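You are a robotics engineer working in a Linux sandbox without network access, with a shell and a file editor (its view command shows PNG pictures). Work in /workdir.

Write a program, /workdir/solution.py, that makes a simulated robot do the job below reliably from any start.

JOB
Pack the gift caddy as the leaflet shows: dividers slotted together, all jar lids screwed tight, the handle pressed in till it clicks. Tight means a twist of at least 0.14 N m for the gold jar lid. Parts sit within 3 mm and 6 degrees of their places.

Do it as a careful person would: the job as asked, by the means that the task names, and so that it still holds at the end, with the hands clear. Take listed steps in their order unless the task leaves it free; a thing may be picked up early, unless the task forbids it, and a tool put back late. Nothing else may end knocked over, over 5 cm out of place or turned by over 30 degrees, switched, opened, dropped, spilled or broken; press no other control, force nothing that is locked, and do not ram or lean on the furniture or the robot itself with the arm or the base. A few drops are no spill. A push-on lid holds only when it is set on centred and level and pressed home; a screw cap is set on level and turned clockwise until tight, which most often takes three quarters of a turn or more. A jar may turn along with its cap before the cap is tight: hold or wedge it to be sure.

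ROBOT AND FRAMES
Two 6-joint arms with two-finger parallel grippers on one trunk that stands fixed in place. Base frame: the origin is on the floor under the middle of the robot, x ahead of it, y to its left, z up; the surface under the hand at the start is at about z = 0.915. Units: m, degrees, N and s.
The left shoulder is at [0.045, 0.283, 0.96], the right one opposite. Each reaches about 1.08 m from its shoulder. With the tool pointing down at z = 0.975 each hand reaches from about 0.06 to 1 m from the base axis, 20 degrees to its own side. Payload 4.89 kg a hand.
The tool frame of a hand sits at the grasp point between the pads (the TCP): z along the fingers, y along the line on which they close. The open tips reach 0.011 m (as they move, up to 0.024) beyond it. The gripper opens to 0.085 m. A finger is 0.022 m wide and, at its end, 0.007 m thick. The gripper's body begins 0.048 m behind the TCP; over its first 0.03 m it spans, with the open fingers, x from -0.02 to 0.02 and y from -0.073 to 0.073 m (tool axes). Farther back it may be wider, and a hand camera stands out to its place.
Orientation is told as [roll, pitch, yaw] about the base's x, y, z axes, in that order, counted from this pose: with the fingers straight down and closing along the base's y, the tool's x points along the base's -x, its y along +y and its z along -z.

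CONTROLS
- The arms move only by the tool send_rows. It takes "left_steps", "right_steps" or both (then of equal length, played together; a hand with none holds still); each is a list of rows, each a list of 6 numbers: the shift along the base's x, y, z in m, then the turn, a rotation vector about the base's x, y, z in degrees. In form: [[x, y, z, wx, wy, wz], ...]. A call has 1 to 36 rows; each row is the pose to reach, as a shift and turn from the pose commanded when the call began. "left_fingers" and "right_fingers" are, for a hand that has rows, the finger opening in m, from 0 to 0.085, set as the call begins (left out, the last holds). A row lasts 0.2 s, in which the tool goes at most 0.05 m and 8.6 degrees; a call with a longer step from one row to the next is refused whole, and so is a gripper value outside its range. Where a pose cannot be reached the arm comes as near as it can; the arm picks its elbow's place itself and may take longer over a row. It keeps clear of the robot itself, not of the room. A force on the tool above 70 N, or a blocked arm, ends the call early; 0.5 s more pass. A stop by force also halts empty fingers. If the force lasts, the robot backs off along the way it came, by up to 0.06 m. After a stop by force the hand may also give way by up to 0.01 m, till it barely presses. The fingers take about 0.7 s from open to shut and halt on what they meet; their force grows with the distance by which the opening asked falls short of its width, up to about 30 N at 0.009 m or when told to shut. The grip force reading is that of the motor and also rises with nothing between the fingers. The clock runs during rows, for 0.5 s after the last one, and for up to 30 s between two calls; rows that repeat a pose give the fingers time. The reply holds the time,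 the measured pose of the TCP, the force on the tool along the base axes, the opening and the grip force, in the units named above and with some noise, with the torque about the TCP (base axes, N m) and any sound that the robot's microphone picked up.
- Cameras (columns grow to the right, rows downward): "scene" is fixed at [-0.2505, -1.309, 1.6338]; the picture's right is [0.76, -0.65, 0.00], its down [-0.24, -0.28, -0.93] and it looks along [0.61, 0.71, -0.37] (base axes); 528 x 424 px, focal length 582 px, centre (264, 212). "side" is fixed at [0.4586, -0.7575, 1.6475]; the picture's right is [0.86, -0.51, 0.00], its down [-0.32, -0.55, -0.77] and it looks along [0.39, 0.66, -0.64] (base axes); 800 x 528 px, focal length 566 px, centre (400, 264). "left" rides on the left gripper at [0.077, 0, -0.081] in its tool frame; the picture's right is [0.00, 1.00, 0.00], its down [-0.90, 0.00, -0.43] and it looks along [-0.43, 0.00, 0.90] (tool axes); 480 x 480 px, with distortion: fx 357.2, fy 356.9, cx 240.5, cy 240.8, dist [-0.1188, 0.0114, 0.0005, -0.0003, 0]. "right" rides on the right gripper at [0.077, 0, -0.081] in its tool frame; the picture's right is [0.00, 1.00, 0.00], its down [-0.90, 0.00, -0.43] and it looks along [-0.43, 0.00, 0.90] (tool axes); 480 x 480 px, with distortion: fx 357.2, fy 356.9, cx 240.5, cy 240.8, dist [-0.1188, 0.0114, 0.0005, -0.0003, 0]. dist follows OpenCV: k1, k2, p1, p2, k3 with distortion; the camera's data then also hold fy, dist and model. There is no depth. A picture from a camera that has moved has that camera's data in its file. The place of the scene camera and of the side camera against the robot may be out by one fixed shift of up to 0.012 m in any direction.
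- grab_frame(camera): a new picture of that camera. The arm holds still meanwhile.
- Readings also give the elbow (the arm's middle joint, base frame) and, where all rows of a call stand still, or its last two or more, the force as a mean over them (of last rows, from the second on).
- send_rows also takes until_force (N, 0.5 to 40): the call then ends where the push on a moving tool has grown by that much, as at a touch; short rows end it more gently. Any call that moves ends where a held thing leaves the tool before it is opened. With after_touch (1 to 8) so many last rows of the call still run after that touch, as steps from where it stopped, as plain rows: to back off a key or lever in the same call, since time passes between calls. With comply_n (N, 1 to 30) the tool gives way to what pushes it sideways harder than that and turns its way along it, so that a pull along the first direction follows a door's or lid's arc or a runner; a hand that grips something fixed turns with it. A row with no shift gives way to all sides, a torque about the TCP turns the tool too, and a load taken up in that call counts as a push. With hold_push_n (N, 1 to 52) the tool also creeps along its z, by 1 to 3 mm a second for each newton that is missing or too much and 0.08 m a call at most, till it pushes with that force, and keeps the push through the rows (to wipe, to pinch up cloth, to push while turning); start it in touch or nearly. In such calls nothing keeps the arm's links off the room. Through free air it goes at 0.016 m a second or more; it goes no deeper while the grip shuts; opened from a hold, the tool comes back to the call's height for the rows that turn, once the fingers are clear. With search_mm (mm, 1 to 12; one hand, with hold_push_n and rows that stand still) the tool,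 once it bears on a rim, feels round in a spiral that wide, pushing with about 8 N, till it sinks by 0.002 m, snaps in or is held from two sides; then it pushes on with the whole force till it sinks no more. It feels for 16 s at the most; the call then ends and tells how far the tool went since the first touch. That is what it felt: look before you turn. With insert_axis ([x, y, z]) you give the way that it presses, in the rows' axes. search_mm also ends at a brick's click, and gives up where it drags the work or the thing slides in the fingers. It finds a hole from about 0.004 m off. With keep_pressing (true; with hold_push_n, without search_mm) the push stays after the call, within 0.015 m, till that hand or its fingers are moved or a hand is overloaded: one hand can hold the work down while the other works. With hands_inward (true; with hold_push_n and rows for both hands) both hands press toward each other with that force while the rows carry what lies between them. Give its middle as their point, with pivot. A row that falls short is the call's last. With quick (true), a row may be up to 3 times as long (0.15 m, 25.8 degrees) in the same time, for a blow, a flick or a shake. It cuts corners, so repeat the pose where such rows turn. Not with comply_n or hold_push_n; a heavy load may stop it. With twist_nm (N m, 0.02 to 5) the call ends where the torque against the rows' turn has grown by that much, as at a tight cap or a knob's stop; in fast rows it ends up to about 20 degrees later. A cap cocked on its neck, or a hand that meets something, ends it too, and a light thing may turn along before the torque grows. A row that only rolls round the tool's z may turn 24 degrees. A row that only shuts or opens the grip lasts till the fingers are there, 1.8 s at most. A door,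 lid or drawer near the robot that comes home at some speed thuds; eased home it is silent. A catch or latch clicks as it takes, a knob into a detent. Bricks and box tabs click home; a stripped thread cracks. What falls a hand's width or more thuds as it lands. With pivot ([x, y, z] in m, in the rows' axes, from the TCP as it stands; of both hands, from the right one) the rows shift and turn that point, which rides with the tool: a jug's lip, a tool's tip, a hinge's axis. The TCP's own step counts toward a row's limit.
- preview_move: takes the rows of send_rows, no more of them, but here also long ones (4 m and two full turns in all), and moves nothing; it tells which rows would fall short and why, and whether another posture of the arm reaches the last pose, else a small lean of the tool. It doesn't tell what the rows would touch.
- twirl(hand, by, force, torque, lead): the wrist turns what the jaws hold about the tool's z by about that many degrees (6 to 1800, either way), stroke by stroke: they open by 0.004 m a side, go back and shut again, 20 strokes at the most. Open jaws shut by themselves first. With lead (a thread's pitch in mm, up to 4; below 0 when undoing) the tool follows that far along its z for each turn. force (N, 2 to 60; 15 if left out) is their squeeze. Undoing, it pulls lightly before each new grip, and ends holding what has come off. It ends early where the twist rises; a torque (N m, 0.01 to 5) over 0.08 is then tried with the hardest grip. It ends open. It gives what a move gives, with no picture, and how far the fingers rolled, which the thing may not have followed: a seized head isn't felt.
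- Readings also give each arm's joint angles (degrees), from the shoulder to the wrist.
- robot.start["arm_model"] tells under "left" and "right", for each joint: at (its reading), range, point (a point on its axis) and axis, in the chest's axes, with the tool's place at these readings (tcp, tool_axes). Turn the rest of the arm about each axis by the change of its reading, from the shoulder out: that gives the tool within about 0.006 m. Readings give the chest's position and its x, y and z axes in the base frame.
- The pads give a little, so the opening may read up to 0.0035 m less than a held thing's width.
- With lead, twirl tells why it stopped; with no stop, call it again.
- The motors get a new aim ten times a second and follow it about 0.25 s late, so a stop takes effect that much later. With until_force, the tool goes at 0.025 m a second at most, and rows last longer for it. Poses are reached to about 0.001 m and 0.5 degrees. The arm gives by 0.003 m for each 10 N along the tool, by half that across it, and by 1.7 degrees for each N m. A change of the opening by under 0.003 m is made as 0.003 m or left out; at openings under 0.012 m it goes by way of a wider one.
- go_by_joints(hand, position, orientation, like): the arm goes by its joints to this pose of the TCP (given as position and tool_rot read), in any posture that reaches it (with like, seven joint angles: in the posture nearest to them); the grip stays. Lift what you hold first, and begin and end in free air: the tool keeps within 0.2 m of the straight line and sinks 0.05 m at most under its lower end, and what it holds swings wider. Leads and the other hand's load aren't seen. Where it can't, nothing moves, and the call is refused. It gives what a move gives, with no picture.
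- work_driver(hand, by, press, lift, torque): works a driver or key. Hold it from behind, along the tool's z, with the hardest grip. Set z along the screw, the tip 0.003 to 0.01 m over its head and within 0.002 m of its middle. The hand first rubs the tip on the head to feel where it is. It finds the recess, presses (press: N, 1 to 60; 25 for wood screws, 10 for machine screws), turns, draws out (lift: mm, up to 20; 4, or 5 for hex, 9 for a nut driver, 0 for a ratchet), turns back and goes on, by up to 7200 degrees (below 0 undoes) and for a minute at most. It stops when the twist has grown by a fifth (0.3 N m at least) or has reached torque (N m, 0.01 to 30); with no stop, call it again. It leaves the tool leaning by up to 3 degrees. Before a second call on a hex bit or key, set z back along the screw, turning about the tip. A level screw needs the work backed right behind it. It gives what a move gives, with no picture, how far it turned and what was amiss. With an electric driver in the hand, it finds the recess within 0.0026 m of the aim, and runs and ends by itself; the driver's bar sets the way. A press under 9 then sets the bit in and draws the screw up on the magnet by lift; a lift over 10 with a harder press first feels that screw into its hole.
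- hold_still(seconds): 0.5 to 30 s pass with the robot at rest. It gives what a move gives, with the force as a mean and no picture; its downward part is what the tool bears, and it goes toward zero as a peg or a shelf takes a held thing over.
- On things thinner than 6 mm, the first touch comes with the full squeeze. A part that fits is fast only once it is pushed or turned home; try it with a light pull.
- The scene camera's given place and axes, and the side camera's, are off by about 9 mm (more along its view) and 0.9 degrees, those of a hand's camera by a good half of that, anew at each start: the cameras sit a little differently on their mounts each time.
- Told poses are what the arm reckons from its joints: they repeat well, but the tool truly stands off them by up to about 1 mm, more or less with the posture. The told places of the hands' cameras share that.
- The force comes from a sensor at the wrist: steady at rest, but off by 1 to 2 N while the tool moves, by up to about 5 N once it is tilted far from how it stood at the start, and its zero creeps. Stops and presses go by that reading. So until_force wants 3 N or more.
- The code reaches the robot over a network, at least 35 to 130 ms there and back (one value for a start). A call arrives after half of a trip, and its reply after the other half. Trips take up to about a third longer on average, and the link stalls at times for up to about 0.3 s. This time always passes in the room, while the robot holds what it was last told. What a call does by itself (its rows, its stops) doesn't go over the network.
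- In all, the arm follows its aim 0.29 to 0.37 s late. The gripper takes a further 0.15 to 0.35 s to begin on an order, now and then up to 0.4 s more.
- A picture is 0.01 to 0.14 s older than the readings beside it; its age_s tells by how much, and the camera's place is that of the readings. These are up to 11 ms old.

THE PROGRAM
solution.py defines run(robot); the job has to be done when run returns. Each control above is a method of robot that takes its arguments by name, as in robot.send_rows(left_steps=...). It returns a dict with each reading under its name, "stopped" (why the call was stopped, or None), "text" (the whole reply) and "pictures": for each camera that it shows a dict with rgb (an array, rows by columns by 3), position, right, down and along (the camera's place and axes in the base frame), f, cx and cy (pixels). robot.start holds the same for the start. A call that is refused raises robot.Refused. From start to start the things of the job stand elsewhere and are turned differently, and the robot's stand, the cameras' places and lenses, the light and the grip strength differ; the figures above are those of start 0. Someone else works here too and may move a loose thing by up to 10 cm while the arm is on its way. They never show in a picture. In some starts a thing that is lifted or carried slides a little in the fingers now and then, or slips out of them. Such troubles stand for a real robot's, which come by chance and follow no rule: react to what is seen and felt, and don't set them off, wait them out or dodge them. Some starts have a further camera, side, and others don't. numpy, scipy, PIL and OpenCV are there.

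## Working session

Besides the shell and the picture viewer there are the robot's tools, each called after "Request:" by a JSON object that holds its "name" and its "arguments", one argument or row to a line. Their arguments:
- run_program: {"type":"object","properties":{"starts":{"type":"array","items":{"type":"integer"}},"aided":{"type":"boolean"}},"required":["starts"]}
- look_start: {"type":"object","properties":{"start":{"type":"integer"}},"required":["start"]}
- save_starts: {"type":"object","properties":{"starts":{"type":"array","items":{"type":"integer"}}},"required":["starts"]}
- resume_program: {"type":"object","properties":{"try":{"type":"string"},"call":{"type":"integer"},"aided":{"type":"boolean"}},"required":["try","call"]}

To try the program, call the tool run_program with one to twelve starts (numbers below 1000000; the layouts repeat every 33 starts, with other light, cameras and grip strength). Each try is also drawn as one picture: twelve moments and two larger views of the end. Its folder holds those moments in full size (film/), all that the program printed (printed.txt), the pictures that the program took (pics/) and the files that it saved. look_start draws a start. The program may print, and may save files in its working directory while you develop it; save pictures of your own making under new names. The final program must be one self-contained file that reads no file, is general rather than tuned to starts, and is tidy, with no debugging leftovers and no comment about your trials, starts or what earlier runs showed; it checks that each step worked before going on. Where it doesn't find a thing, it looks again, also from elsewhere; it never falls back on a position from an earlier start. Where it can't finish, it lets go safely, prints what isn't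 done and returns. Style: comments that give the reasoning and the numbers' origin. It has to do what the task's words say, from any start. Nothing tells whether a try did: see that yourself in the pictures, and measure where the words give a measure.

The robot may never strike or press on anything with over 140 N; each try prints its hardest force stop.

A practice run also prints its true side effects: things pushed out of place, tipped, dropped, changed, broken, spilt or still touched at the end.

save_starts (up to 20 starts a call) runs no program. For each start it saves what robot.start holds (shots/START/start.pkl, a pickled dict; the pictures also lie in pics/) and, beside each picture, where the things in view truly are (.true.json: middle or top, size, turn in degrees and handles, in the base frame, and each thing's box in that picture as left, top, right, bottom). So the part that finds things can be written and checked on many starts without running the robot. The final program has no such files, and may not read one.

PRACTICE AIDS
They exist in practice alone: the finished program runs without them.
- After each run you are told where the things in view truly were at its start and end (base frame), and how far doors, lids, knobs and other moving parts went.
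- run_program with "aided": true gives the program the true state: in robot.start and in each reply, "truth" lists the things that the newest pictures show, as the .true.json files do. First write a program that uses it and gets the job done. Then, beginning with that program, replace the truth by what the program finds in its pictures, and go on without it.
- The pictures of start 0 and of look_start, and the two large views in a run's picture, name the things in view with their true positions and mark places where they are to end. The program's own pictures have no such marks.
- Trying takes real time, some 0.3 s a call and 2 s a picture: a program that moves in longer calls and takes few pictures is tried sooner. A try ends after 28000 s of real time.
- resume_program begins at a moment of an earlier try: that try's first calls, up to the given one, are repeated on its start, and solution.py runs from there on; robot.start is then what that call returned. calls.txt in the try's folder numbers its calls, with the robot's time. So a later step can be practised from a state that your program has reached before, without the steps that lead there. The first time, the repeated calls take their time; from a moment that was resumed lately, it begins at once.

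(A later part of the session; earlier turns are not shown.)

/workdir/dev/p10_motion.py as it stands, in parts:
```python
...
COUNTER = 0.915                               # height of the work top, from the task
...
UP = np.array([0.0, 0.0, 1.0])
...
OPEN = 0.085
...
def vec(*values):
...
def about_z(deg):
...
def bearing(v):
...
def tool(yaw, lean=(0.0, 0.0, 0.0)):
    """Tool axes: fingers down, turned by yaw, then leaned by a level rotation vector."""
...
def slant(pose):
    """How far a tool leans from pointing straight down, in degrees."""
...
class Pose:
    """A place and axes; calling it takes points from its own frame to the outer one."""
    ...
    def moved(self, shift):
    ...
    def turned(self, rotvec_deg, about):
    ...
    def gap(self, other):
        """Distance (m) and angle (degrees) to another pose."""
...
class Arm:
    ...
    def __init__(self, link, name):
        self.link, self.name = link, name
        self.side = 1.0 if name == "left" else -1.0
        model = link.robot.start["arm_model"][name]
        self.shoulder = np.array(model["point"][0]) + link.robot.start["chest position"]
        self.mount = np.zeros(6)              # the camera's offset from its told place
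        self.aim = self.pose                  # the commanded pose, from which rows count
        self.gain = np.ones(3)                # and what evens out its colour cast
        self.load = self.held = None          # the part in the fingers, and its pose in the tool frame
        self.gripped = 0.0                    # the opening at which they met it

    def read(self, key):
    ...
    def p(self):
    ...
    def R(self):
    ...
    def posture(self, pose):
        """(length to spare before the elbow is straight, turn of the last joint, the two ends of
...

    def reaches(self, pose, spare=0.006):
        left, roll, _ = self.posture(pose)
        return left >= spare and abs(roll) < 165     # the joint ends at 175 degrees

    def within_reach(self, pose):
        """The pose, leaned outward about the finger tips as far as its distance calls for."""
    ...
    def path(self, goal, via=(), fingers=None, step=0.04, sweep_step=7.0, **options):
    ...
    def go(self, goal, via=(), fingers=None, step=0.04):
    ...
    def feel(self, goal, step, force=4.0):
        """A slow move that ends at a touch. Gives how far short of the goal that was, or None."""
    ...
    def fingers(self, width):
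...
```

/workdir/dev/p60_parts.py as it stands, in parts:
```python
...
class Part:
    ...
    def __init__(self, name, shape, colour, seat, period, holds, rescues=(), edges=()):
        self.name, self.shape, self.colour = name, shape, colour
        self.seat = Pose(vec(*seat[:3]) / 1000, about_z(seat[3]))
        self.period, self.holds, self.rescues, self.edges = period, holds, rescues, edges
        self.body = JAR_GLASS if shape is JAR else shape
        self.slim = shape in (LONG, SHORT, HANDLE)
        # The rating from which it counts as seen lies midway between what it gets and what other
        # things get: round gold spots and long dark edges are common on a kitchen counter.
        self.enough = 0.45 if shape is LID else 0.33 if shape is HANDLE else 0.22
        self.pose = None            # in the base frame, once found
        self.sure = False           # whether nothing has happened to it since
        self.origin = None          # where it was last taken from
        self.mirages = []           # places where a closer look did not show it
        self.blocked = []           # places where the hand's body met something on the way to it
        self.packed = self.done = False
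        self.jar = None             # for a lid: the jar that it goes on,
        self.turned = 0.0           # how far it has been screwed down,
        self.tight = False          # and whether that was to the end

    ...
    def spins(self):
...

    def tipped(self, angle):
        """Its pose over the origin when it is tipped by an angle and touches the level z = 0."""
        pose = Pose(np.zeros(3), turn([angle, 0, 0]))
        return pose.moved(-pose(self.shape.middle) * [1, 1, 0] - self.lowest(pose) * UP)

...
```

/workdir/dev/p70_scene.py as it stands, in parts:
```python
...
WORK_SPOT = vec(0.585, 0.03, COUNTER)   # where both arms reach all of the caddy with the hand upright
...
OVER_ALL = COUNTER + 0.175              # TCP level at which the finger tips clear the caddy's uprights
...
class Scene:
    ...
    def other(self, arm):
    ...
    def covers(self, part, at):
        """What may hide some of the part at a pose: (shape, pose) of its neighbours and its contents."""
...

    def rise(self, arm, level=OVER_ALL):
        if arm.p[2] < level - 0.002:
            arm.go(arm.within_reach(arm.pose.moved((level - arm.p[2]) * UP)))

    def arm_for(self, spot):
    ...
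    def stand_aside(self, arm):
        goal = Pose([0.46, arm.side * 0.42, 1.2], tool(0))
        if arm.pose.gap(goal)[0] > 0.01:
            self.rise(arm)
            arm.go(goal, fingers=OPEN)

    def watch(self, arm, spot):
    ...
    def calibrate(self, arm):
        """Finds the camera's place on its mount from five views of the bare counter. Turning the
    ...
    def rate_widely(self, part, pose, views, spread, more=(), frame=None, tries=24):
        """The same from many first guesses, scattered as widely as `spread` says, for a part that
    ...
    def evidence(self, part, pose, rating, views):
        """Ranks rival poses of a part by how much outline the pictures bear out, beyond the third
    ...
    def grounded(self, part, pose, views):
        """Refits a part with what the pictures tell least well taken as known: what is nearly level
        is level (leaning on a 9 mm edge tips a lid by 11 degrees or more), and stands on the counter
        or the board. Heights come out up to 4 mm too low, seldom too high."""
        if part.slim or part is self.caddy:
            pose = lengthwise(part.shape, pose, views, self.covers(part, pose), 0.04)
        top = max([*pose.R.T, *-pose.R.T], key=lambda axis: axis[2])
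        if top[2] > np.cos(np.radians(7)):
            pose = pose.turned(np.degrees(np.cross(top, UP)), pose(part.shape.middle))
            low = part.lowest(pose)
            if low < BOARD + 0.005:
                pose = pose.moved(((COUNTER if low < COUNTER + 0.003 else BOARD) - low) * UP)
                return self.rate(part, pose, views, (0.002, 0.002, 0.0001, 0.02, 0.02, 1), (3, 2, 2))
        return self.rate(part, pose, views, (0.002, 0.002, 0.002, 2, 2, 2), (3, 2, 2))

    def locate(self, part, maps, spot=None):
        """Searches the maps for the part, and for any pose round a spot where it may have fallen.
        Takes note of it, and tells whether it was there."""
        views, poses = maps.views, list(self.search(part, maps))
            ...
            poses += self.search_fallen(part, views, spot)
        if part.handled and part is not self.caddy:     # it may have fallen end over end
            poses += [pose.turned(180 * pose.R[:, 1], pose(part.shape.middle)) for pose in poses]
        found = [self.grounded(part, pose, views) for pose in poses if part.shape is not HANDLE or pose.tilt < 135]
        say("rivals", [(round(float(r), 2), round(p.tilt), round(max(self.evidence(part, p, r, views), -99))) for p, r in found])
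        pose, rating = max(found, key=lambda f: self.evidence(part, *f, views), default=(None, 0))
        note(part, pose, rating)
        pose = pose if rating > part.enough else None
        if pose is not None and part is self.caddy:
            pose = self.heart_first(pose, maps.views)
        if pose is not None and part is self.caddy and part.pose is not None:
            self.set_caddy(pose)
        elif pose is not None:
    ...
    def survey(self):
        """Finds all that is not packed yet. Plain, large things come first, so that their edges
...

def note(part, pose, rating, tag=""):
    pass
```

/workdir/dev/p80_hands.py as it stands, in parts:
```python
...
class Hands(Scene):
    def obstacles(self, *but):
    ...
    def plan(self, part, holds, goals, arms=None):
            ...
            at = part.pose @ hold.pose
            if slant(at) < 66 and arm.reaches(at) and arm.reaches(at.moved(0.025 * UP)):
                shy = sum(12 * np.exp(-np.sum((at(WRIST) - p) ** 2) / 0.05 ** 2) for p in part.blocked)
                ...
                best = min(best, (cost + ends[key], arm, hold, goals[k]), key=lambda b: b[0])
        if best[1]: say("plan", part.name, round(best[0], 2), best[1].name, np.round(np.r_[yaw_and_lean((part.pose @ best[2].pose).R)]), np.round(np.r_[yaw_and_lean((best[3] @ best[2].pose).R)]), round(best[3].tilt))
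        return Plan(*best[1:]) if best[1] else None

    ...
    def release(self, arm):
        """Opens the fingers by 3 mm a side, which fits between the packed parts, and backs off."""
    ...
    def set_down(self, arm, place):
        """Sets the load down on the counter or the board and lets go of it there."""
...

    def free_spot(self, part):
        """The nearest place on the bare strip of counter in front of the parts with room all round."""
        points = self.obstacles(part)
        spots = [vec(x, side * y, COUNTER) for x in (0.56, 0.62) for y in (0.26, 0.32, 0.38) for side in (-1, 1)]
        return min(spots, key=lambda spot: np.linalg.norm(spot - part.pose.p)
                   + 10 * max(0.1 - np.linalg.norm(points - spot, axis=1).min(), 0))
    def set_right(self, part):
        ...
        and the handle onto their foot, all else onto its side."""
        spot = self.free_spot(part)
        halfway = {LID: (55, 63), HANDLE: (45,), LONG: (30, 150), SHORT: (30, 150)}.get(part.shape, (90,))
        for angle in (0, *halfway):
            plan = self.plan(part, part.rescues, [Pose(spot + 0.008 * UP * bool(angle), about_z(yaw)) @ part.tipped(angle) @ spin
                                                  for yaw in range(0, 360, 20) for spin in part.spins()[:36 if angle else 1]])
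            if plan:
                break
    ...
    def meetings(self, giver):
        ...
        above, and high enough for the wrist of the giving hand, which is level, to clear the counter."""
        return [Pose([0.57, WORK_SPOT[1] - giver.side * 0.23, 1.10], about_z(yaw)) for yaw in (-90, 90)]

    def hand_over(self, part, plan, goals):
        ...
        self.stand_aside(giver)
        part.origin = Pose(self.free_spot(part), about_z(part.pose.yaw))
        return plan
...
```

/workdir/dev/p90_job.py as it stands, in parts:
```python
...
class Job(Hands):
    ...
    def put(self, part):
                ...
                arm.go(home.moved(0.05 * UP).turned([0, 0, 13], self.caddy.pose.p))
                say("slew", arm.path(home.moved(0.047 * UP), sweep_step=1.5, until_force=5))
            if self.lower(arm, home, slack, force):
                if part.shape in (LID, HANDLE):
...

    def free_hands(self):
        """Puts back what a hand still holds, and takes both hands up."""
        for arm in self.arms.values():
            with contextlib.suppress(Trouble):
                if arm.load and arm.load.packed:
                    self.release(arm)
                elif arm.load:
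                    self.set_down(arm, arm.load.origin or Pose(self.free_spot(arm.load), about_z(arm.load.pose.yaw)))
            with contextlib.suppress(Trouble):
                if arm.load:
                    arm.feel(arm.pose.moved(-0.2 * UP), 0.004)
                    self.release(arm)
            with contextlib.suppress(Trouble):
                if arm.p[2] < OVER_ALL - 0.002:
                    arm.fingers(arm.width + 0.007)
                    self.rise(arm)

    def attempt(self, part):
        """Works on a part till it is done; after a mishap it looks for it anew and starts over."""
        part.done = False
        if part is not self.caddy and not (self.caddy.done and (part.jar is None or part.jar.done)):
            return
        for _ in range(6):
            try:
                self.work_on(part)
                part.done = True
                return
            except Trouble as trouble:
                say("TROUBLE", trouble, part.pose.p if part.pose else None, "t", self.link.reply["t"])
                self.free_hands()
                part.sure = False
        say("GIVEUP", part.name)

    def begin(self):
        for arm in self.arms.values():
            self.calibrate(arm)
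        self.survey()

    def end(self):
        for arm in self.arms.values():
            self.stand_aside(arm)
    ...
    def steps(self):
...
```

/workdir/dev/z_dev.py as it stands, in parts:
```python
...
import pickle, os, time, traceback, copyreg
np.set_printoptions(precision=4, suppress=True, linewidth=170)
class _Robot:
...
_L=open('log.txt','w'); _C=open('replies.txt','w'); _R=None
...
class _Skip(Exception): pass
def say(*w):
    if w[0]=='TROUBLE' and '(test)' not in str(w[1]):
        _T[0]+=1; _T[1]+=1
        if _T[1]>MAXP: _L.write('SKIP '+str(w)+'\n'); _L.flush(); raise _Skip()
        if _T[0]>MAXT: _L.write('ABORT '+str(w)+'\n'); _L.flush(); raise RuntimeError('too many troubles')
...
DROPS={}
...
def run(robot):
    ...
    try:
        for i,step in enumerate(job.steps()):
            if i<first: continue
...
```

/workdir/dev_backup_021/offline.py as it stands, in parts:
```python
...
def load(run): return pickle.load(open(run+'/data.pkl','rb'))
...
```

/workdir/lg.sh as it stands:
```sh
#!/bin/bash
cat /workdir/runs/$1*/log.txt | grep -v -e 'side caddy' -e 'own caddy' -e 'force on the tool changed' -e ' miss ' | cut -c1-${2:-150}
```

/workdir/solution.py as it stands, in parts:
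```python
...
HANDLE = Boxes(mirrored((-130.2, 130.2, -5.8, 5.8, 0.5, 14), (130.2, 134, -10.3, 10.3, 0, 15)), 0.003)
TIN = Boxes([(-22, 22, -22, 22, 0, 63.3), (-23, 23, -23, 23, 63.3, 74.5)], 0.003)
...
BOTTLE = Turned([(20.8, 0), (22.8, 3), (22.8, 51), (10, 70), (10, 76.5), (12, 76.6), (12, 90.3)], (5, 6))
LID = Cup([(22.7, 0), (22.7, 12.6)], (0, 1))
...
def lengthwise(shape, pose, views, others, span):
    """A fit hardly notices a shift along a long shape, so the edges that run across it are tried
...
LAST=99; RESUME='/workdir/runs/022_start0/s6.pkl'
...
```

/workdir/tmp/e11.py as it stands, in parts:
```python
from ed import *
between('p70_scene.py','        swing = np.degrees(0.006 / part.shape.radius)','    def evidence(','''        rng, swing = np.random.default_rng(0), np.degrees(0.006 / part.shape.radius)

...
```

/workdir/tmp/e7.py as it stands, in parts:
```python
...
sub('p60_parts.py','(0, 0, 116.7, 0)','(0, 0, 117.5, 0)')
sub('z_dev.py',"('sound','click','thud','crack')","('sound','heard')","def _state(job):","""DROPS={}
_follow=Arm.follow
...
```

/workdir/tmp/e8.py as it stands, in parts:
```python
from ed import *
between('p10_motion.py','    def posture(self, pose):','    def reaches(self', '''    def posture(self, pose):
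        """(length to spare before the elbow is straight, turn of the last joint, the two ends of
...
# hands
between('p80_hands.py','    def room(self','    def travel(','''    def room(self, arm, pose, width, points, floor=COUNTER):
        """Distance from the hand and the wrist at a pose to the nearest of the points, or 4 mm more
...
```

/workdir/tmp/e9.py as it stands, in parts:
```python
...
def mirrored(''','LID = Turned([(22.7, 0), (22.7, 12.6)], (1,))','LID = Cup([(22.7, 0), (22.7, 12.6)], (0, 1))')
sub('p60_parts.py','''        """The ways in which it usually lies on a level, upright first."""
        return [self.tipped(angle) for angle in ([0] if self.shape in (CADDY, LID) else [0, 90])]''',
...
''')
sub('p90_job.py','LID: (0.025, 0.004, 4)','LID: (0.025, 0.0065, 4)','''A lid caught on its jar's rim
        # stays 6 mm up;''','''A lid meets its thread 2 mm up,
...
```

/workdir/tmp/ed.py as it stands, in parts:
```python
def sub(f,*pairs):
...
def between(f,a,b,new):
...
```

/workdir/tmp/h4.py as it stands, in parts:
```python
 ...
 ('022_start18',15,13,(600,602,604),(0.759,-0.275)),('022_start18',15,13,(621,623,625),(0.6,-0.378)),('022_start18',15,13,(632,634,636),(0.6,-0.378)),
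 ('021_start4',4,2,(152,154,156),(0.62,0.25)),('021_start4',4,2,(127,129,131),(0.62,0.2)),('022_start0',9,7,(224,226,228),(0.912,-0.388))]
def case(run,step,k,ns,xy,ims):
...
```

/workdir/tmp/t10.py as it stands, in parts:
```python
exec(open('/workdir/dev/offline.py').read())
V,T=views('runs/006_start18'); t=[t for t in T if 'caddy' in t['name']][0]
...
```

View /workdir/tmp/a.png

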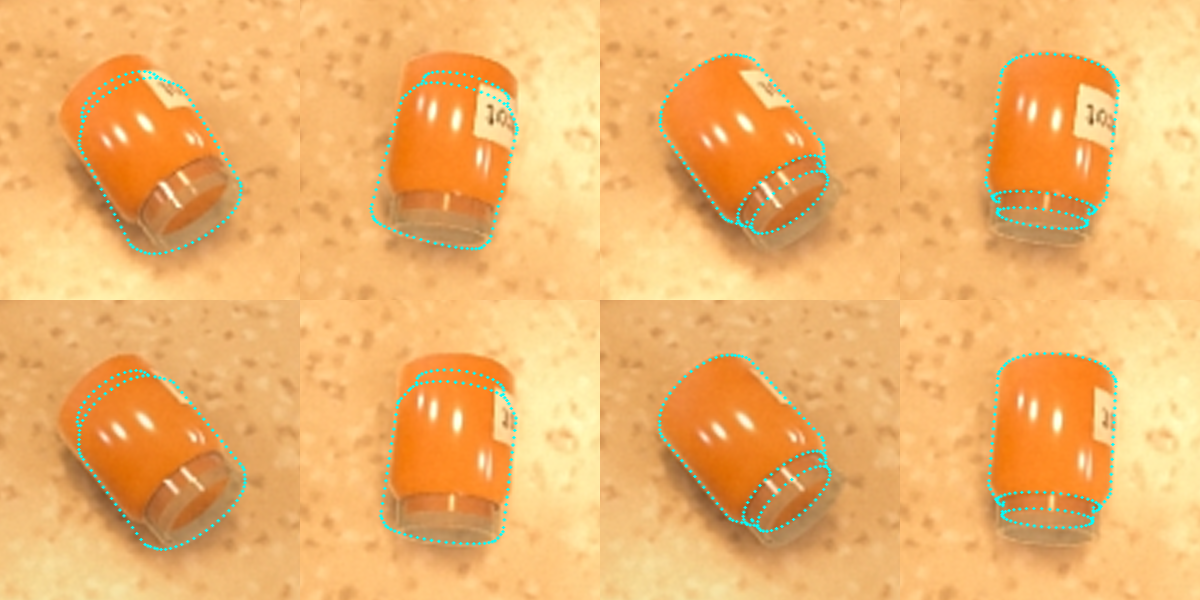

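```bash
cd /workdir; cp -r dev dev_backup_024; cd tmp; cat > e1.py <<'E'
from ed import *
sub('p70_scene.py',
'''        if part.slim or part is self.caddy:
            pose = lengthwise(part.shape, pose, views, self.covers(part, pose), 0.04)
''','''        if part.slim or part is self.caddy:
            pose = lengthwise(part.shape, pose, views, self.covers(part, pose), 0.04)
        if not part.period and 7 < pose.tilt < 173:     # a round part's x axis may as well be the level one
            pose = pose @ Pose(np.zeros(3), about_z(bearing(pose.R[2]) + 90))
''',
'''        if part.handled and part is not self.caddy:     # it may have fallen end over end
            poses += [pose.turned(180 * pose.R[:, 1], pose(part.shape.middle)) for pose in poses]
        found = [self.grounded(part, pose, views) for pose in poses if part.shape is not HANDLE or pose.tilt < 135]
        say("rivals", [(round(float(r), 2), round(p.tilt), round(max(self.evidence(part, p, r, views), -99))) for p, r in found])
        pose, rating = max(found, key=lambda f: self.evidence(part, *f, views), default=(None, 0))
''','''        if part.handled and part is not self.caddy:     # it may have fallen end over end
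            poses += [part.reversed(pose) for pose in poses]
        pose, rating = self.likeliest(part, poses, views)
        if pose is not None and part is not self.caddy and (part.handled or pose.tilt > 45):
            # Its two ends look much alike, so both ways round get a close fit before it is settled.
            spread = 0.003, 0.003, 0.002, *[np.degrees(0.003 / part.shape.radius)] * 3
            rivals = [self.rate_widely(part, guess, views, spread)[0] for guess in (pose, part.reversed(pose))]
            pose, rating = self.likeliest(part, [pose, *rivals], views)
''',
'''    def locate(self, part, maps, spot=None):''','''    def likeliest(self, part, poses, views):
        """The best of some rival poses, with its rating. The handle is alike on top and beneath."""
        found = [self.grounded(part, pose, views) for pose in poses if part.shape is not HANDLE or pose.tilt < 135]
        say("rivals", [(round(float(r), 2), round(p.tilt), round(max(self.evidence(part, p, r, views), -99))) for p, r in found])
        return max(found, key=lambda f: self.evidence(part, *f, views), default=(None, 0))

    def locate(self, part, maps, spot=None):''',
'''    def rise(self, arm, level=OVER_ALL):
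        if arm.p[2] < level - 0.002:
            arm.go(arm.within_reach(arm.pose.moved((level - arm.p[2]) * UP)))
''','''    def rise(self, arm):
        if arm.p[2] < OVER_ALL - 0.002:
            arm.go(arm.within_reach(arm.pose.moved((OVER_ALL - arm.p[2]) * UP)))
''',
'''        goal = Pose([0.46, arm.side * 0.42, 1.2], tool(0))
        if arm.pose.gap(goal)[0] > 0.01:
            self.rise(arm)
            arm.go(goal, fingers=OPEN)
''','''        if arm.pose.gap(arm.aside)[0] > 0.01:
            self.rise(arm)
            arm.go(arm.aside, fingers=OPEN)
''')
sub('p10_motion.py',
'''        self.mount = np.zeros(6)              # the camera's offset from its told place
        self.aim = self.pose                  # the commanded pose, from which rows count
        self.gain = np.ones(3)                # and what evens out its colour cast
''','''        self.aside = Pose([0.46, self.side * 0.42, 1.2], tool(0))       # out of the other arm's way
        self.aim = self.pose                  # the commanded pose, from which rows count
        self.mount = np.zeros(6)              # the camera's offset from its told place
        self.gain = np.ones(3)                # and what evens out its colour cast
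''',
'''        left, roll, _ = self.posture(pose)
        return left >= spare and abs(roll) < 165     # the joint ends at 175 degrees
''','''        """The last joint ends at 175 degrees. Beyond 0.21 m to the far side, the arm would meet
        the trunk or the other arm."""
        spare, roll, _ = self.posture(pose)
        return spare >= 0.006 and abs(roll) < 165 and self.side * pose.p[1] > -0.21
''','def reaches(self, pose, spare=0.006):','def reaches(self, pose):')
sub('p60_parts.py',
'''    def tipped(self, angle):''','''    def reversed(self, pose):
        """The pose turned end over end."""
        return pose.turned(180 * pose.R[:, 1], pose(self.shape.middle))

    def tipped(self, angle):''')
sub('p80_hands.py',
'slant(at) < 66 and','slant(at) < 65.5 and',
'''    def free_spot(self, part):
        """The nearest place on the bare strip of counter in front of the parts with room all round."""
        points = self.obstacles(part)
        spots = [vec(x, side * y, COUNTER) for x in (0.56, 0.62) for y in (0.26, 0.32, 0.38) for side in (-1, 1)]
''','''    def free_spot(self, arm, part):
        """The nearest place with room all round on the arm's side of the bare strip of counter."""
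        points = self.obstacles(part)
        spots = [vec(x, arm.side * y, COUNTER) for x in (0.56, 0.62) for y in (0.26, 0.32, 0.38)]
''',
'''        spot = self.free_spot(part)
        halfway =''','''        nearer = self.arm_for(part.pose.p)
        halfway =''',
'''        for angle in (0, *halfway):
            plan = self.plan(part, part.rescues, [Pose(spot + 0.008 * UP * bool(angle), about_z(yaw)) @ part.tipped(angle) @ spin
                                                  for yaw in range(0, 360, 20) for spin in part.spins()[:36 if angle else 1]])
''','''        for angle, arm in itertools.product((0, *halfway), (nearer, self.other(nearer))):
            spot = self.free_spot(arm, part) + 0.008 * UP * bool(angle)
            goals = [Pose(spot, about_z(yaw)) @ part.tipped(angle) @ spin
                     for yaw in range(0, 360, 20) for spin in part.spins()[:None if angle else 1]]
            plan = self.plan(part, part.rescues, goals, [arm])
''',
'''[0.57, WORK_SPOT[1] - giver.side * 0.23, 1.10]''','''[0.57, -giver.side * 0.2, 1.10]''',
'''Pose(self.free_spot(part), about_z(part.pose.yaw))''','''Pose(self.free_spot(plan.arm, part), about_z(part.pose.yaw))''')
between('p90_job.py','    def free_hands(self):',None,'''    def free_hands(self):
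        """Puts back what a hand still holds, and takes both hands up."""
        for arm in self.arms.values():
            with contextlib.suppress(Trouble):
                if arm.load and not arm.load.packed:
                    self.set_down(arm, arm.load.origin)
            with contextlib.suppress(Trouble):
                if arm.load:        # it is let go only where it rests on something
                    arm.feel(arm.pose.moved(-0.2 * UP), 0.004)
                    self.release(arm)
            with contextlib.suppress(Trouble):
                if arm.p[2] < OVER_ALL - 0.002:
                    arm.fingers(arm.width + 0.007)
                    self.rise(arm)
            with contextlib.suppress(Trouble):
                if arm.p[2] < OVER_ALL - 0.002:     # where the robot itself is in the way, this leads out
                    arm.feel(arm.aside, 0.02, 10)

    def persist(self, work, *args):
        """Does a step, and after a mishap frees the hands and starts it over. Gives what went wrong
        last, or None once it has worked. Pictures with nothing to fit to raise a ValueError."""
        for _ in range(6):
            try:
                work(*args)
                return None
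            except (Trouble, ValueError) as trouble:
                fault = str(trouble)
                say("TROUBLE", repr(trouble), "t", self.link.reply["t"])
                self.free_hands()
                for part in args:
                    part.sure = False
        return fault

    def attempt(self, part):
        """Works on a part, provided that what it rests on is done."""
        lacking = [o.name for o in (self.caddy, part.jar) if o and o is not part and not o.done]
        part.fault = f"the {lacking[0]} is not at its place" if lacking else self.persist(self.work_on, part)
        part.done = part.fault is None

    def begin(self):
        for arm in self.arms.values():
            self.calibrate(arm)
        self.survey()

    def sequence(self):
        """The leaflet's order. Before the handle covers them, all that later parts may have nudged
        are checked once more."""
        *contents, handle = self.parts
        again = [part for part in contents[:-1] if part.shape in (TIN, BOTTLE, LID)]
        return [self.caddy, *contents, *again, handle]

    def end(self):
        for arm in self.arms.values():
            self.persist(lambda: self.stand_aside(arm))
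        undone = [f"{part.name} ({part.fault})" for part in [self.caddy, *self.parts] if not part.done]
        print("Not done: " + "; ".join(undone) if undone else "The caddy is packed.")


def run(robot):
    job = Job(robot)
    fault = job.persist(job.begin)
    if fault:
        print(f"Nothing is packed: {fault}")
    else:
        for part in job.sequence():
            job.attempt(part)
        job.end()
''')
sub('p90_job.py','''                say("slew", arm.path(home.moved(0.047 * UP), sweep_step=1.5, until_force=5))
''','''                arm.path(home.moved(0.047 * UP), sweep_step=1.5, until_force=5)
''')
sub('p60_parts.py','''        self.packed = self.done = False
''','''        self.packed = self.done = False     # let go at its place; finished and checked there
        self.fault = None           # why it is not done
''')
sub('p70_scene.py','''

def note(part, pose, rating, tag=""):
    pass
''','')
sub('p80_hands.py','''        if best[1]: say("plan",''','''        say(best[1] and ("plan",''','''round(best[3].tilt))
''','''round(best[3].tilt)))
''')
sub('z_dev.py','''def say(*w):
''','''def say(*w):
    if w[0] is None: return
    if isinstance(w[0],tuple): w=w[0]
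''','enumerate(job.steps())','enumerate([lambda: job.persist(job.begin),*[lambda p=p: job.attempt(p) for p in job.sequence()],job.end])',
"    if w[0]=='TROUBLE' and '(test)' not in str(w[1]):\n","    if w[0]=='TROUBLE' and 'ValueError' in w[1]: _L.write(traceback.format_exc()[-1500:])\n    if w[0]=='TROUBLE' and '(test)' not in str(w[1]):\n",
'MAXT=7','MAXT=12','MAXP=3','MAXP=6')
sub('offline.py',"np.set_printoptions","def say(*w): pass\ndef note(*w): pass\nnp.set_printoptions")
E
python e1.py; cd ..; cat > build.sh <<'E'
#!/bin/bash
# build.sh [final | LAST [RESUME] [EXTRA]]
cd /workdir
if [ "$1" = final ]; then cat dev/p[0-9]*.py | grep -v -E '^\s*(say|note)\(' | python -c "import sys,re;print(re.sub(r'\n{4,}','\n\n\n',sys.stdin.read()).strip())" > solution.py; else
(cat dev/p[0-9]*.py; echo "LAST=${1:-99}; RESUME='$2'"; cat dev/z_dev.py; [ -n "$3" ] && cat $3) > solution.py; fi
python -c "import ast;ast.parse(open('solution.py').read())"
E
./build.sh final; grep -n -E 'say|note\(' solution.py; wc solution.py; python -m pyflakes solution.py 2>&1 | head
cd tmp; sed -i "s/('022_start0',9,7,(224,226,228),(0.912,-0.388))\]/('022_start0',9,7,(224,226,228),(0.912,-0.388)),\n ('024_start0',11,9,(398,400,402),(0.62,-0.26)),('024_start0',11,9,(449,451,453),(0.62,-0.26)),('024_start0',11,9,(418,420,422),(0.62,-0.26)),('024_start0',12,10,(541,543,545),(0.632,0.06)),('024_start0',9,7,(292,294,296),(0.555,0.12))]/" h4.py; python h4.py | cut -c1-220
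```

```text
719:    """Moves the pose till the shape's edges lie on the pictures' edges. `spread` says how far the
1184:        """The same from many first guesses, scattered as widely as `spread` says, for a part that
  1873  12900 100308 solution.py
python3.13: No module named pyflakes
022_start18 cocoa tin (164, 166, 168)
      rivals [(0.1, 0, -9), (0.14, 90, 7), (0.48, 41, 121), (0.14, 0, 8), (0.39, 36, 90), (0.21, 157, 27), (0.22, 25, 34), (0.22, 153, 32), (0.09, 180, -15), (0.13, 90, 2), (0.37, 139, 91), (0.07, 180, -29), (0.33, 145, 
      rivals [(0.48, 41, 122), (0.47, 41, 121), (0.35, 139, 87)]
       r=0.48 tilt 41 (array([ 0. ,  0.8, -2.5]), 42)
       True 12.6 s
022_start18 tea tin (216, 218, 220)
      rivals [(0.06, 0, -31), (0.11, 90, -6), (0.19, 7, 26), (0.52, 37, 136), (0.22, 24, 34), (0.23, 35, 42), (0.25, 154, 46), (0.37, 144, 90), (0.05, 180, -37), (0.07, 90, -27), (0.16, 174, 16), (0.34, 144, 78), (0.23, 
      rivals [(0.52, 37, 137), (0.52, 37, 137), (0.34, 144, 79)]
       r=0.52 tilt 37 (array([ 0.3,  0.1, -1.7]), 38)
       True 13.1 s
022_start18 strawberry jar (304, 306, 308)
      rivals [(0.44, 0, 91), (0.12, 90, -1), (0.41, 134, 26), (0.46, 142, 30), (0.43, 139, 28), (0.38, 150, 24), (0.44, 138, 28), (0.41, 129, 28), (0.22, 180, 23), (0.09, 90, -12), (0.08, 45, -38), (0.14, 38, -16), (0.13
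      rivals [(0.42, 0, 88), (0.43, 0, 88), (0.2, 180, 18)]
       r=0.42 tilt 0 (array([-0.5, -1. , -3.5]), 0)
       True 12.5 s
022_start18 strawberry jar (320, 322, 324)
      rivals [(0.43, 0, 97), (0.06, 90, -24), (0.43, 0, 98), (0.44, 0, 98), (0.27, 140, 13), (0.43, 0, 97), (0.29, 158, 16), (0.32, 154, 19), (0.19, 180, 16), (0.05, 90, -34), (0.2, 180, 18), (0.2, 180, 19), (0.07, 39, -
      rivals [(0.44, 0, 99), (0.44, 0, 98), (0.13, 180, 3)]
       r=0.44 tilt 0 (array([-0.2, -1.3, -3.5]), 0)
       True 12.8 s
022_start18 lid 2 (600, 602, 604)
      rivals [(0.88, 0, 105), (0.57, 180, 94), (0.57, 180, 94), (0.87, 0, 104)]
      rivals [(0.87, 0, 103), (0.87, 0, 103), (0.57, 180, 92)]
       r=0.87 tilt 0 (array([-0.9, -0.9,  0.3]), 0)
       True 1.7 s
022_start18 lid 2 (621, 623, 625)
      rivals [(0.51, 0, 63), (0.56, 180, 92), (0.56, 180, 92), (0.57, 180, 96), (0.58, 180, 93), (0.57, 180, 93), (0.52, 0, 66), (0.52, 0, 64), (0.58, 180, 94), (0.49, 0, 61), (0.51, 0, 65), (0.5, 0, 63), (0.51, 0, 63), 
      rivals [(0.57, 180, 94), (0.58, 180, 96), (0.5, 0, 64)]
       r=0.58 tilt 180 (array([-0.1, -0.9,  0.3]), 180)
       True 8.3 s
022_start18 lid 2 (632, 634, 636)
      rivals [(0.45, 0, 55), (0.6, 180, 96), (0.57, 180, 91), (0.61, 180, 97), (0.58, 180, 97), (0.56, 180, 89), (0.56, 180, 94), (0.48, 0, 61), (0.6, 180, 95), (0.5, 0, 59), (0.47, 0, 61), (0.48, 0, 59), (0.49, 0, 60), 
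      rivals [(0.61, 180, 101), (0.59, 180, 99), (0.47, 0, 58)]
       r=0.61 tilt 180 (array([-0.3, -1.1,  0.3]), 180)
       True 9.1 s
021_start4 short divider 2 (152, 154, 156)
      rivals [(0.49, 0, 136), (0.3, 90, 71), (0.58, 180, 160), (0.49, 0, 137), (0.5, 0, 139), (0.58, 180, 158), (0.58, 180, 158), (0.58, 180, 158), (0.57, 180, 158), (0.25, 90, 58), (0.49, 0, 137), (0.58, 180, 159), (0.5
      rivals [(0.58, 180, 159), (0.58, 180, 159), (0.5, 0, 138)]
       r=0.58 tilt 180 (array([-0.8, -0.6, -0.1]), 180)
       True 10.1 s
021_start4 short divider 2 (127, 129, 131)
      rivals [(0.11, 0, -7), (0.83, 90, 192), (0.12, 180, -2), (0.66, 90, 161)]
      rivals [(0.81, 90, 190), (0.82, 90, 191), (0.66, 90, 160)]
       r=0.82 tilt 90 (array([-1.2,  0.3,  0.5]), 90)
       True 1.7 s
022_start0 honey (224, 226, 228)
      rivals [(0.62, 0, 117), (0.09, 90, -11), (0.09, 166, -21), (0.15, 168, -7), (0.12, 161, -12), (0.16, 162, -5), (0.15, 160, -7), (0.15, 161, -7), (0.08, 180, -16), (0.05, 90, -28), (0.12, 14, -17), (0.09, 11, -30), 
      rivals [(0.63, 0, 118), (0.62, 0, 117), (0.08, 180, -17)]
       r=0.63 tilt 0 (array([-0.5, -0.9, -0.9]), 0)
       True 11.7 s
024_start0 apricot jar (398, 400, 402)
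      rivals [(0.09, 0, -14), (0.25, 90, 34), (0.41, 90, 78), (0.28, 90, 39), (0.27, 90, 37), (0.15, 38, -13), (0.13, 34, -18), (0.13, 53, -18), (0.08, 180, -12), (0.14, 90, 7), (0.25, 90, 33), (0.15, 90, 12), (0.16, 90,
      rivals [(0.39, 90, 72), (0.4, 90, 75), (0.27, 90, 37)]
       r=0.40 tilt 90 (array([ 2.3, -0.2,  0.5]), 90)
       True 11.8 s
024_start0 apricot jar (449, 451, 453)
      rivals [(0.1, 0, -11), (0.29, 90, 42), (0.16, 41, -8), (0.31, 90, 45), (0.14, 42, -99), (0.14, 90, 5), (0.15, 40, -12), (0.17, 54, -7), (0.11, 180, -4), (0.15, 90, 12), (0.18, 139, -2), (0.15, 90, 10), (0.12, 137, 
      rivals [(0.3, 90, 44), (0.31, 90, 45), (0.45, 90, 85)]
       r=0.45 tilt 90 (array([ 2.4, -0.5,  0.5]), 90)
       True 11.3 s
024_start0 apricot jar (418, 420, 422)
      rivals [(0.19, 0, 26), (0.09, 90, -13), (0.52, 180, 66), (0.49, 167, -99), (0.19, 0, 28), (0.29, 8, 28), (0.19, 0, 27), (0.3, 8, 64), (0.2, 180, 18), (0.05, 90, -31), (0.19, 0, 28), (0.13, 13, -18), (0.2, 180, 18),
      rivals [(0.49, 180, 63), (0.55, 180, 70), (0.3, 8, 30)]
       r=0.55 tilt 180 (array([ 0.1, -0.5,  3.5]), 180)
       True 10.8 s
024_start0 blueberry jar (541, 543, 545)
      rivals [(0.1, 0, -8), (0.37, 90, 50), (0.38, 90, 52), (0.37, 90, 51), (0.19, 143, 0), (0.23, 172, 6), (0.2, 144, 2), (0.21, 170, 4), (0.07, 180, -17), (0.17, 90, 16), (0.17, 90, 18), (0.16, 90, 11), (0.11, 37, -26)
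      rivals [(0.39, 90, 54), (0.4, 90, 55), (0.19, 90, 23)]
       r=0.40 tilt 90 (array([-3.8,  2. , -0.5]), 90)
       True 12.5 s
024_start0 honey (292, 294, 296)
      rivals [(0.13, 0, 2), (0.11, 90, -4), (0.24, 17, 26), (0.25, 17, 30), (0.2, 25, 19), (0.23, 16, 25), (0.21, 34, 19), (0.25, 139, 21), (0.09, 180, -12), (0.07, 90, -99), (0.19, 162, 14), (0.21, 162, 17), (0.16, 154,
      rivals [(0.26, 17, 31), (0.24, 17, 29), (0.21, 160, 18)]
       r=0.26 tilt 17 (array([ 1.2,  0.5, -1.8]), 56)
       True 13.4 s
```

```bash
cd /workdir; cat > dev/x9.py <<'E'
MAXT=14; MAXP=4
DROPS.update({'mint jar':[0.5],'lid 1':[-1],'lid 2':[-3],'lid 3':[0.5],'lid 4':[-6],'handle':[-3]})
E
./build.sh 99 /workdir/runs/022_start0/s13.pkl dev/x9.py
```

```text
(no output)
```

Request:
{"name": "resume_program", "arguments": {
  "try": "022_start0",
  "call": 307,
  "aided": true
}}

```text
start 0: the program ran to its end; ended at 1788 s after 505 calls; force stops 0; side effects: none; picture: runs/025_start0/film.png
truly, at the start (base frame, m): pine gift caddy middle [0.733, 0.084, 0.983], turned -172.0 degrees; long card divider middle [0.884, 0.473, 0.945], turned -81.0 degrees; short card divider middle [0.814, 0.533, 0.945], turned -81.0 degrees; short card divider middle [0.76, 0.524, 0.945], turned -81.0 degrees; short card divider middle [0.705, 0.515, 0.945], turned -81.0 degrees; strawberry jam jar middle [0.853, -0.345, 0.957], turned -85.0 degrees; apricot jam jar middle [0.841, -0.206, 0.957], turned -85.0 degrees; blueberry jam jar middle [0.85, -0.443, 0.957], turned 177.0 degrees; mint jelly jar middle [0.847, -0.276, 0.957], turned -85.0 degrees; maple syrup bottle middle [0.92, -0.234, 0.97], turned -85.0 degrees; blue tea tin middle [0.766, 0.378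, 0.962], turned -81.0 degrees; teal cocoa tin middle [0.841, 0.39, 0.962], turned -81.0 degrees; honey bottle middle [0.917, -0.4, 0.97], turned 97.0 degrees; gold jar lid middle [0.769, -0.212, 0.93], turned -85.0 degrees; gold jar lid middle [0.775, -0.282, 0.93], turned -85.0 degrees; gold jar lid middle [0.781, -0.352, 0.93], turned -85.0 degrees
truly, at the end (base frame, m): pine gift caddy middle [0.586, 0.031, 0.983], turned 90.0 degrees; long card divider middle [0.586, 0.031, 0.944], turned 90.0 degrees; short card divider middle [0.585, 0.03, 0.944], turned -180.0 degrees; short card divider middle [0.586, 0.091, 0.944], turned -180.0 degrees; short card divider middle [0.586, -0.03, 0.944], turned -180.0 degrees; strawberry jam jar middle [0.853, -0.364, 0.957], turned -75.0 degrees; apricot jam jar middle [0.881, -0.273, 0.957], turned -82.0 degrees; blueberry jam jar middle [0.85, -0.443, 0.957], turned 177.0 degrees; mint jelly jar middle [0.619, -0.314, 0.939], turned 180.0 degrees; maple syrup bottle middle [0.556, -0.06, 0.969], turned -95.0 degrees; blue tea tin middle [0.555, 0.001, 0.961], turned -180.0 degrees; teal cocoa tin middle [0.556, 0.061, 0.961], turned -89.0 degrees; honey bottle middle [0.79, 0.055, 0.938], turned 38.0 degrees; gold jar lid middle [0.617, -0.061, 0.942], turned -55.0 degrees; gold jar lid middle [0.616, -0.06, 0.929], turned -40.0 degrees; gold jar lid middle [0.617, -0.062, 0.955], turned -45.0 degrees
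tr(w)+'\n'); _L.flush(); raise RuntimeError('too many troubles')
                                                               ^^^^^^^^^^^^^^^^^^^^^^^^^^^^^^^^^^^^^^^
RuntimeError: too many troubles
```

```bash
cd /workdir; ./lg.sh 025_start0 150 | grep -v rivals | head -70; head -c 600 runs/025_start0/calls.txt; echo; sed -n '215,232p' runs/025_start0/calls.txt | cut -c1-200; echo; sed -n '215,232p' runs/022_start0/calls.txt | cut -c1-200
```

```text
#307 ==== step 13 t 672.2000 cpu 1
#307 plan mint jar 0.2400 right [-0.  0.  0. -0.] [-30.   0.   0.  -0.] 0
#310 hover mint jar r=0.02 [ 0.8471 -0.2763  0.9241] 0.7 t0.0 err [ 0.1 40.7 -3.4] 105.7 tilt 0
#310 TROUBLE Trouble('the mint jar is not where it was') t 678.6000
#317  mint jar r=0.59 [ 0.8468 -0.3177  0.924 ] -22.0 t0.0 err [-0.2 -0.7 -3.5] 83.0 tilt 0
#317 plan mint jar 0.2400 right [-2.  0.  0. -0.] [-30.   0.   0.  -0.] 0
#319 hover mint jar r=0.56 [ 0.8464 -0.3178  0.9242] -19.0 t0.1 err [-0.7 -0.9 -3.3] 86.0 tilt 0
#322 TROUBLE Trouble('the way to the mint jar is blocked') t 710.6000
#330  mint jar r=0.57 [ 0.8467 -0.3177  0.924 ] -0.0 t0.0 err [-0.3 -0.7 -3.5] 105.0 tilt 0
#330 plan mint jar 9.8600 right [-10.  -4. -24.   0.] [100.  24.   4.  -0.] 0
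#332 hover mint jar r=0.66 [ 0.8471 -0.3176  0.924 ] -0.0 t0.0 err [ 0.1 -0.6 -3.5] 105.0 tilt 0
#335 TROUBLE Trouble('the way to the mint jar is blocked') t 742.5000
#343  mint jar r=0.56 [ 0.8467 -0.3177  0.924 ] -0.0 t0.0 err [-0.3 -0.7 -3.5] 105.0 tilt 0
#343 plan mint jar 11.2700 right [-60.  21.  12.  -0.] [-50.  18.  16.  -0.] 0
#345 hover mint jar r=0.44 [ 0.8469 -0.3173  0.924 ] 0.7 t0.0 err [-0.1 -0.3 -3.5] 105.7 tilt 0
#348 TROUBLE Trouble('the way to the mint jar is blocked') t 775.6000
#356  mint jar r=0.56 [ 0.8466 -0.3178  0.924 ] -0.1 t0.0 err [-0.4 -0.8 -3.5] 104.9 tilt 0
#356 plan mint jar 13.8300 right [ 70. -23.   8.   0.] [-50.  18.  16.  -0.] 0
#358 hover mint jar r=0.54 [ 0.8471 -0.3183  0.9242] 3.0 t0.1 err [ 0.  -1.3 -3.3] 108.0 tilt 0
#362 grip mint jar 0.0400 t 809.2000
#366 TROUBLE Trouble('the mint jar was dropped (test) at 29/59') t 823.1000
#375  mint jar r=0.49 [ 0.7652 -0.0394  0.9385] -137.3 t90.0 err [-1.8  3.9 -0.5] 0.7 tilt 90
#375 plan mint jar 8.0800 right [-47.  33.  31.  -0.] [ 10.   8. -44.   0.] 0
#379 hover mint jar r=0.49 [ 0.7665 -0.0396  0.9383] -137.5 t90.0 err [-0.6  3.7 -0.7] 0.5 tilt 90
#383 grip mint jar 0.0464 t 872.2000
#389 plan mint jar 0.2400 right [ 0.  0. -0.  0.] [-30.   0.   0.  -0.] 0
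#391 hover mint jar r=0.46 [ 0.6194 -0.2599  0.915 ] -80.0 t0.0 err [ 0.4  0.1 -3.5] 45.0 tilt 0
#395 grip mint jar 0.0397 t 902.9000
#397   STOP stopped in row 7 (right hand): the held thing left the tool; the commanded pose is now the measured one
SKIP ('TROUBLE', "Trouble('the mint jar slipped out of the hand')", 't', 909.0)
#399 ==== step 14 t 911.9000 cpu 54
#399 plan lid 1 0.0900 right [-20.   0.   0.  -0.] [30.  0.  0. -0.] 0
#402 hover lid 1 r=0.78 [ 0.7752 -0.2826  0.924 ] -0.0 t0.0 err [ 0.2 -0.6  0.3] 85.0 tilt 0
#406 grip lid 1 0.0461 t 925.9000
#409   SOUND heard: thud
#410 TROUBLE Trouble('the lid 1 was dropped (test) at 32/33') t 938.6000
#419  lid 1 r=0.28 [0.7572 0.0415 0.9747] 134.9 t112.3 err [137.1  97.4  43.3] 174.9 tilt 0
#445  caddy r=0.67 [0.5855 0.0303 0.915 ] 90.3 t0.0 err [ 0.5  0.3 -0.7] 0.3 tilt 0
#445  mint jar r=0.68 [ 0.6183 -0.2816  0.9385] -180.0 t90.0 err [-0.7  2.9 -0.5] 0.0 tilt 90
#445  lid 1 r=0.78 [ 0.7688 -0.2124  0.924 ] -178.7 t0.0 err [-0.2 -0.4  0.3] -93.7 tilt 0
#445  lid 2 r=0.83 [ 0.7807 -0.3523  0.924 ] -0.0 t0.0 err [-1.3 -0.3  0.3] 85.0 tilt 0
#445  lid 3 r=0.76 [ 0.759  -0.4466  0.9204] 111.8 t17.7 err [-24.8 -95.3  -3.6] -163.2 tilt 0
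#445  lid 4 r=0.33 [ 0.9718 -0.0735  0.9215] 137.1 t8.0 err [202.2 137.9  -2.3] -137.9 tilt 0
#445  handle r=0.75 [ 0.9927 -0.2986  0.924 ] 94.9 t0.0 
#445 plan lid 1 0.0100 right [ 1.  0.  0. -0.] [30.  0.  0. -0.] 0
#448 hover lid 1 r=0.69 [ 0.7692 -0.212   0.924 ] -178.7 t0.0 err [0.2 0.  0.3] -93.7 tilt 0
#452 grip lid 1 0.0464 t 1034.8000
#456 held lid 1 r=0.75 [ 0.3  0.6 -1.3]
#456 held lid 1 r=0.75 [ 0.6161 -0.0607  1.004 ] -150.0 t0.2 err [ 0.1 -0.7 -0.7] -93.0 tilt 0
#460 down [-0.0967  0.1208 -5.2513] [ 1.1 -0.2  0.7]
#461 first [  0.5033   0.5208 -15.9513] [-1.8 -1.3 10.8] [-0.17  0.05 -0.04]
#467 packed lid 1 r=0.32 [ 0.6172 -0.0622  0.9802] -149.8 t0.0 err [ 0.2 -1.2 44.5] -94.8 tilt 1
#471 TROUBLE Trouble('lid 1 does not sit on its jar') t 1076.6000
#480  lid 1 r=0.32 [0.7666 0.0654 0.9425] 134.3 t139.4 err [146.7 123.5  -4.3] -170.7 tilt 1
#506  caddy r=0.71 [0.5854 0.0303 0.915 ] 90.2 t0.0 err [ 0.4  0.3 -0.7] 0.2 tilt 0
#506  mint jar r=0.71 [ 0.6185 -0.2814  0.9385] 179.7 t90.0 err [-0.7  3.1 -0.5] -0.3 tilt 90
#506  lid 1 r=0.87 [ 0.7808 -0.3518  0.924 ] 179.8 t0.0 err [-1.2  0.2  0.3] -95.2 tilt 0
#506  lid 2 r=0.81 [ 0.7585 -0.4465  0.9203] 111.7 t17.3 err [-25.3 -95.2  -3.7] -163.3 tilt 0
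#506  lid 3 r=0.17 [ 1.0401 -0.336   0.924 ] 0.0 t0.0 err [258.1  16.    0.3] 85.0 tilt 0
#506  lid 4 r=0.17 [ 1.0401 -0.336   0.924 ] 0.0 t0.0 err [258.1  16.    0.3] 85.0 tilt 0
#506  handle r=0.77 [ 0.9925 -0.2984  0.924 ] 94.9 t0.0 
#506 plan lid 1 0.0100 right [-10.   0.   0.  -0.] [30. -0. -0.  0.] 0
#509 hover lid 1 r=0.73 [ 0.781  -0.3525  0.924 ] 179.8 t0.0 err [-1.  -0.5  0.3] -95.2 tilt 0
#513 grip lid 1 0.0461 t 1173.0000
#518 held lid 1 r=0.83 [ 0.4 -2.7 -1.5]
#518 held lid 1 r=0.83 [ 0.6161 -0.0606  1.0051] -140.0 t0.0 err [ 0.1 -0.6 82.4] -100.0 tilt 0
#522 down [ 0.2958 -0.146  -5.7046] [ 1.1 -1.1  0.3]
#523 first [  0.4958   0.354  -15.3046] [ 0.9  2.  10.3] [-0.23 -0.01  0.05]
#529 packed lid 1 r=0.37 [ 0.6169 -0.0625  0.981 ] -135.2 t0.2 err [-0.1 -1.5 45.3] -80.2 tilt 1
#533 TROUBLE Trouble('lid 1 does not sit on its jar') t 1216.7000
1 4.7 s send_rows
2 4.8 s grab_frame
3 9.1 s send_rows
4 9.2 s grab_frame
5 10.9 s send_rows
6 11.0 s grab_frame
7 12.7 s send_rows
8 12.8 s grab_frame
9 17.7 s send_rows
10 17.8 s grab_frame
11 24.2 s send_rows
12 24.3 s grab_frame
13 28.6 s send_rows
14 28.7 s grab_frame
15 30.4 s send_rows
16 30.5 s grab_frame
17 32.2 s send_rows
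18 32.4 s grab_frame
19 37.3 s send_rows
20 37.4 s grab_frame
21 43.9 s send_rows
22 47.8 s send_rows
23 47.9 s grab_frame
24 50.0 s send_rows
25 50.1 s grab_frame
26 52.0 s send_rows
27 52.1 s grab_frame
28 54.0 s send_rows
29 54.0 s grab_frame
30 56.2 s send_rows
215 498.8 s send_rows
216 501.3 s send_rows
217 503.0 s send_rows
218 505.1 s send_rows
219 513.1 s send_rows
220 514.9 s send_rows
221 516.0 s send_rows
222 520.1 s send_rows
223 522.2 s send_rows
224 522.3 s grab_frame
225 525.0 s send_rows
226 525.0 s grab_frame
227 527.8 s send_rows
228 527.9 s grab_frame
229 532.6 s send_rows
230 532.6 s grab_frame
231 534.6 s send_rows
232 538.5 s send_rows

215 496.4 s send_rows
216 498.9 s send_rows
217 500.6 s send_rows
218 502.7 s send_rows
219 504.4 s send_rows
220 505.9 s send_rows
221 507.0 s send_rows
222 511.1 s send_rows
223 513.2 s send_rows
224 513.3 s grab_frame
225 516.0 s send_rows
226 516.1 s grab_frame
227 518.8 s send_rows
228 518.9 s grab_frame
229 523.6 s send_rows
230 523.7 s grab_frame
231 525.4 s send_rows
232 529.3 s send_rows
```

View /workdir/runs/025_start0/film.png

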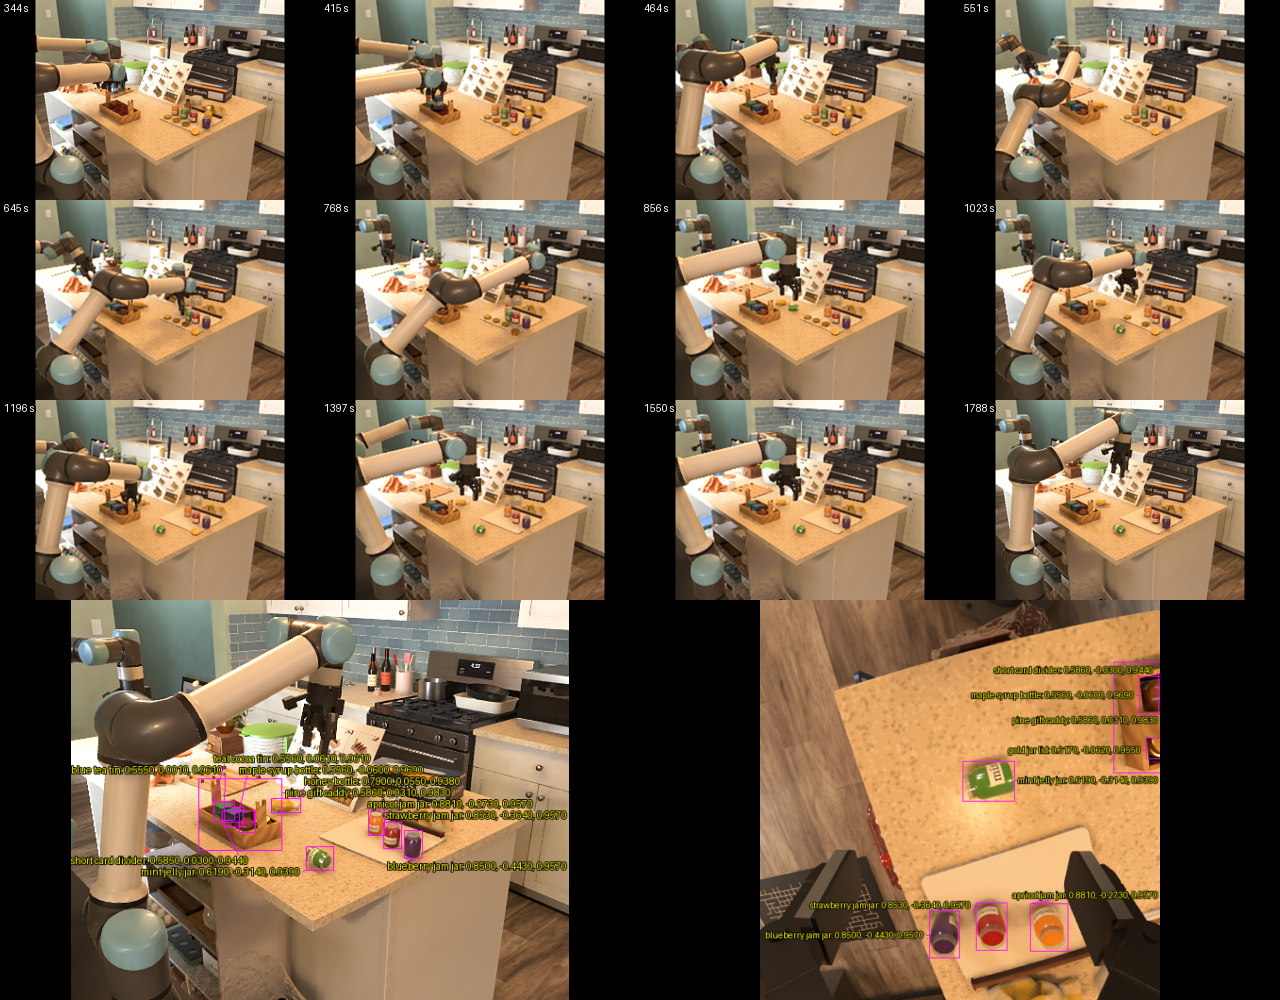

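```bash
cd /workdir; echo "MAXT=9; MAXP=5" > dev/x0.py; ./build.sh 99 "" dev/x0.py
```

```text
(no output)
```

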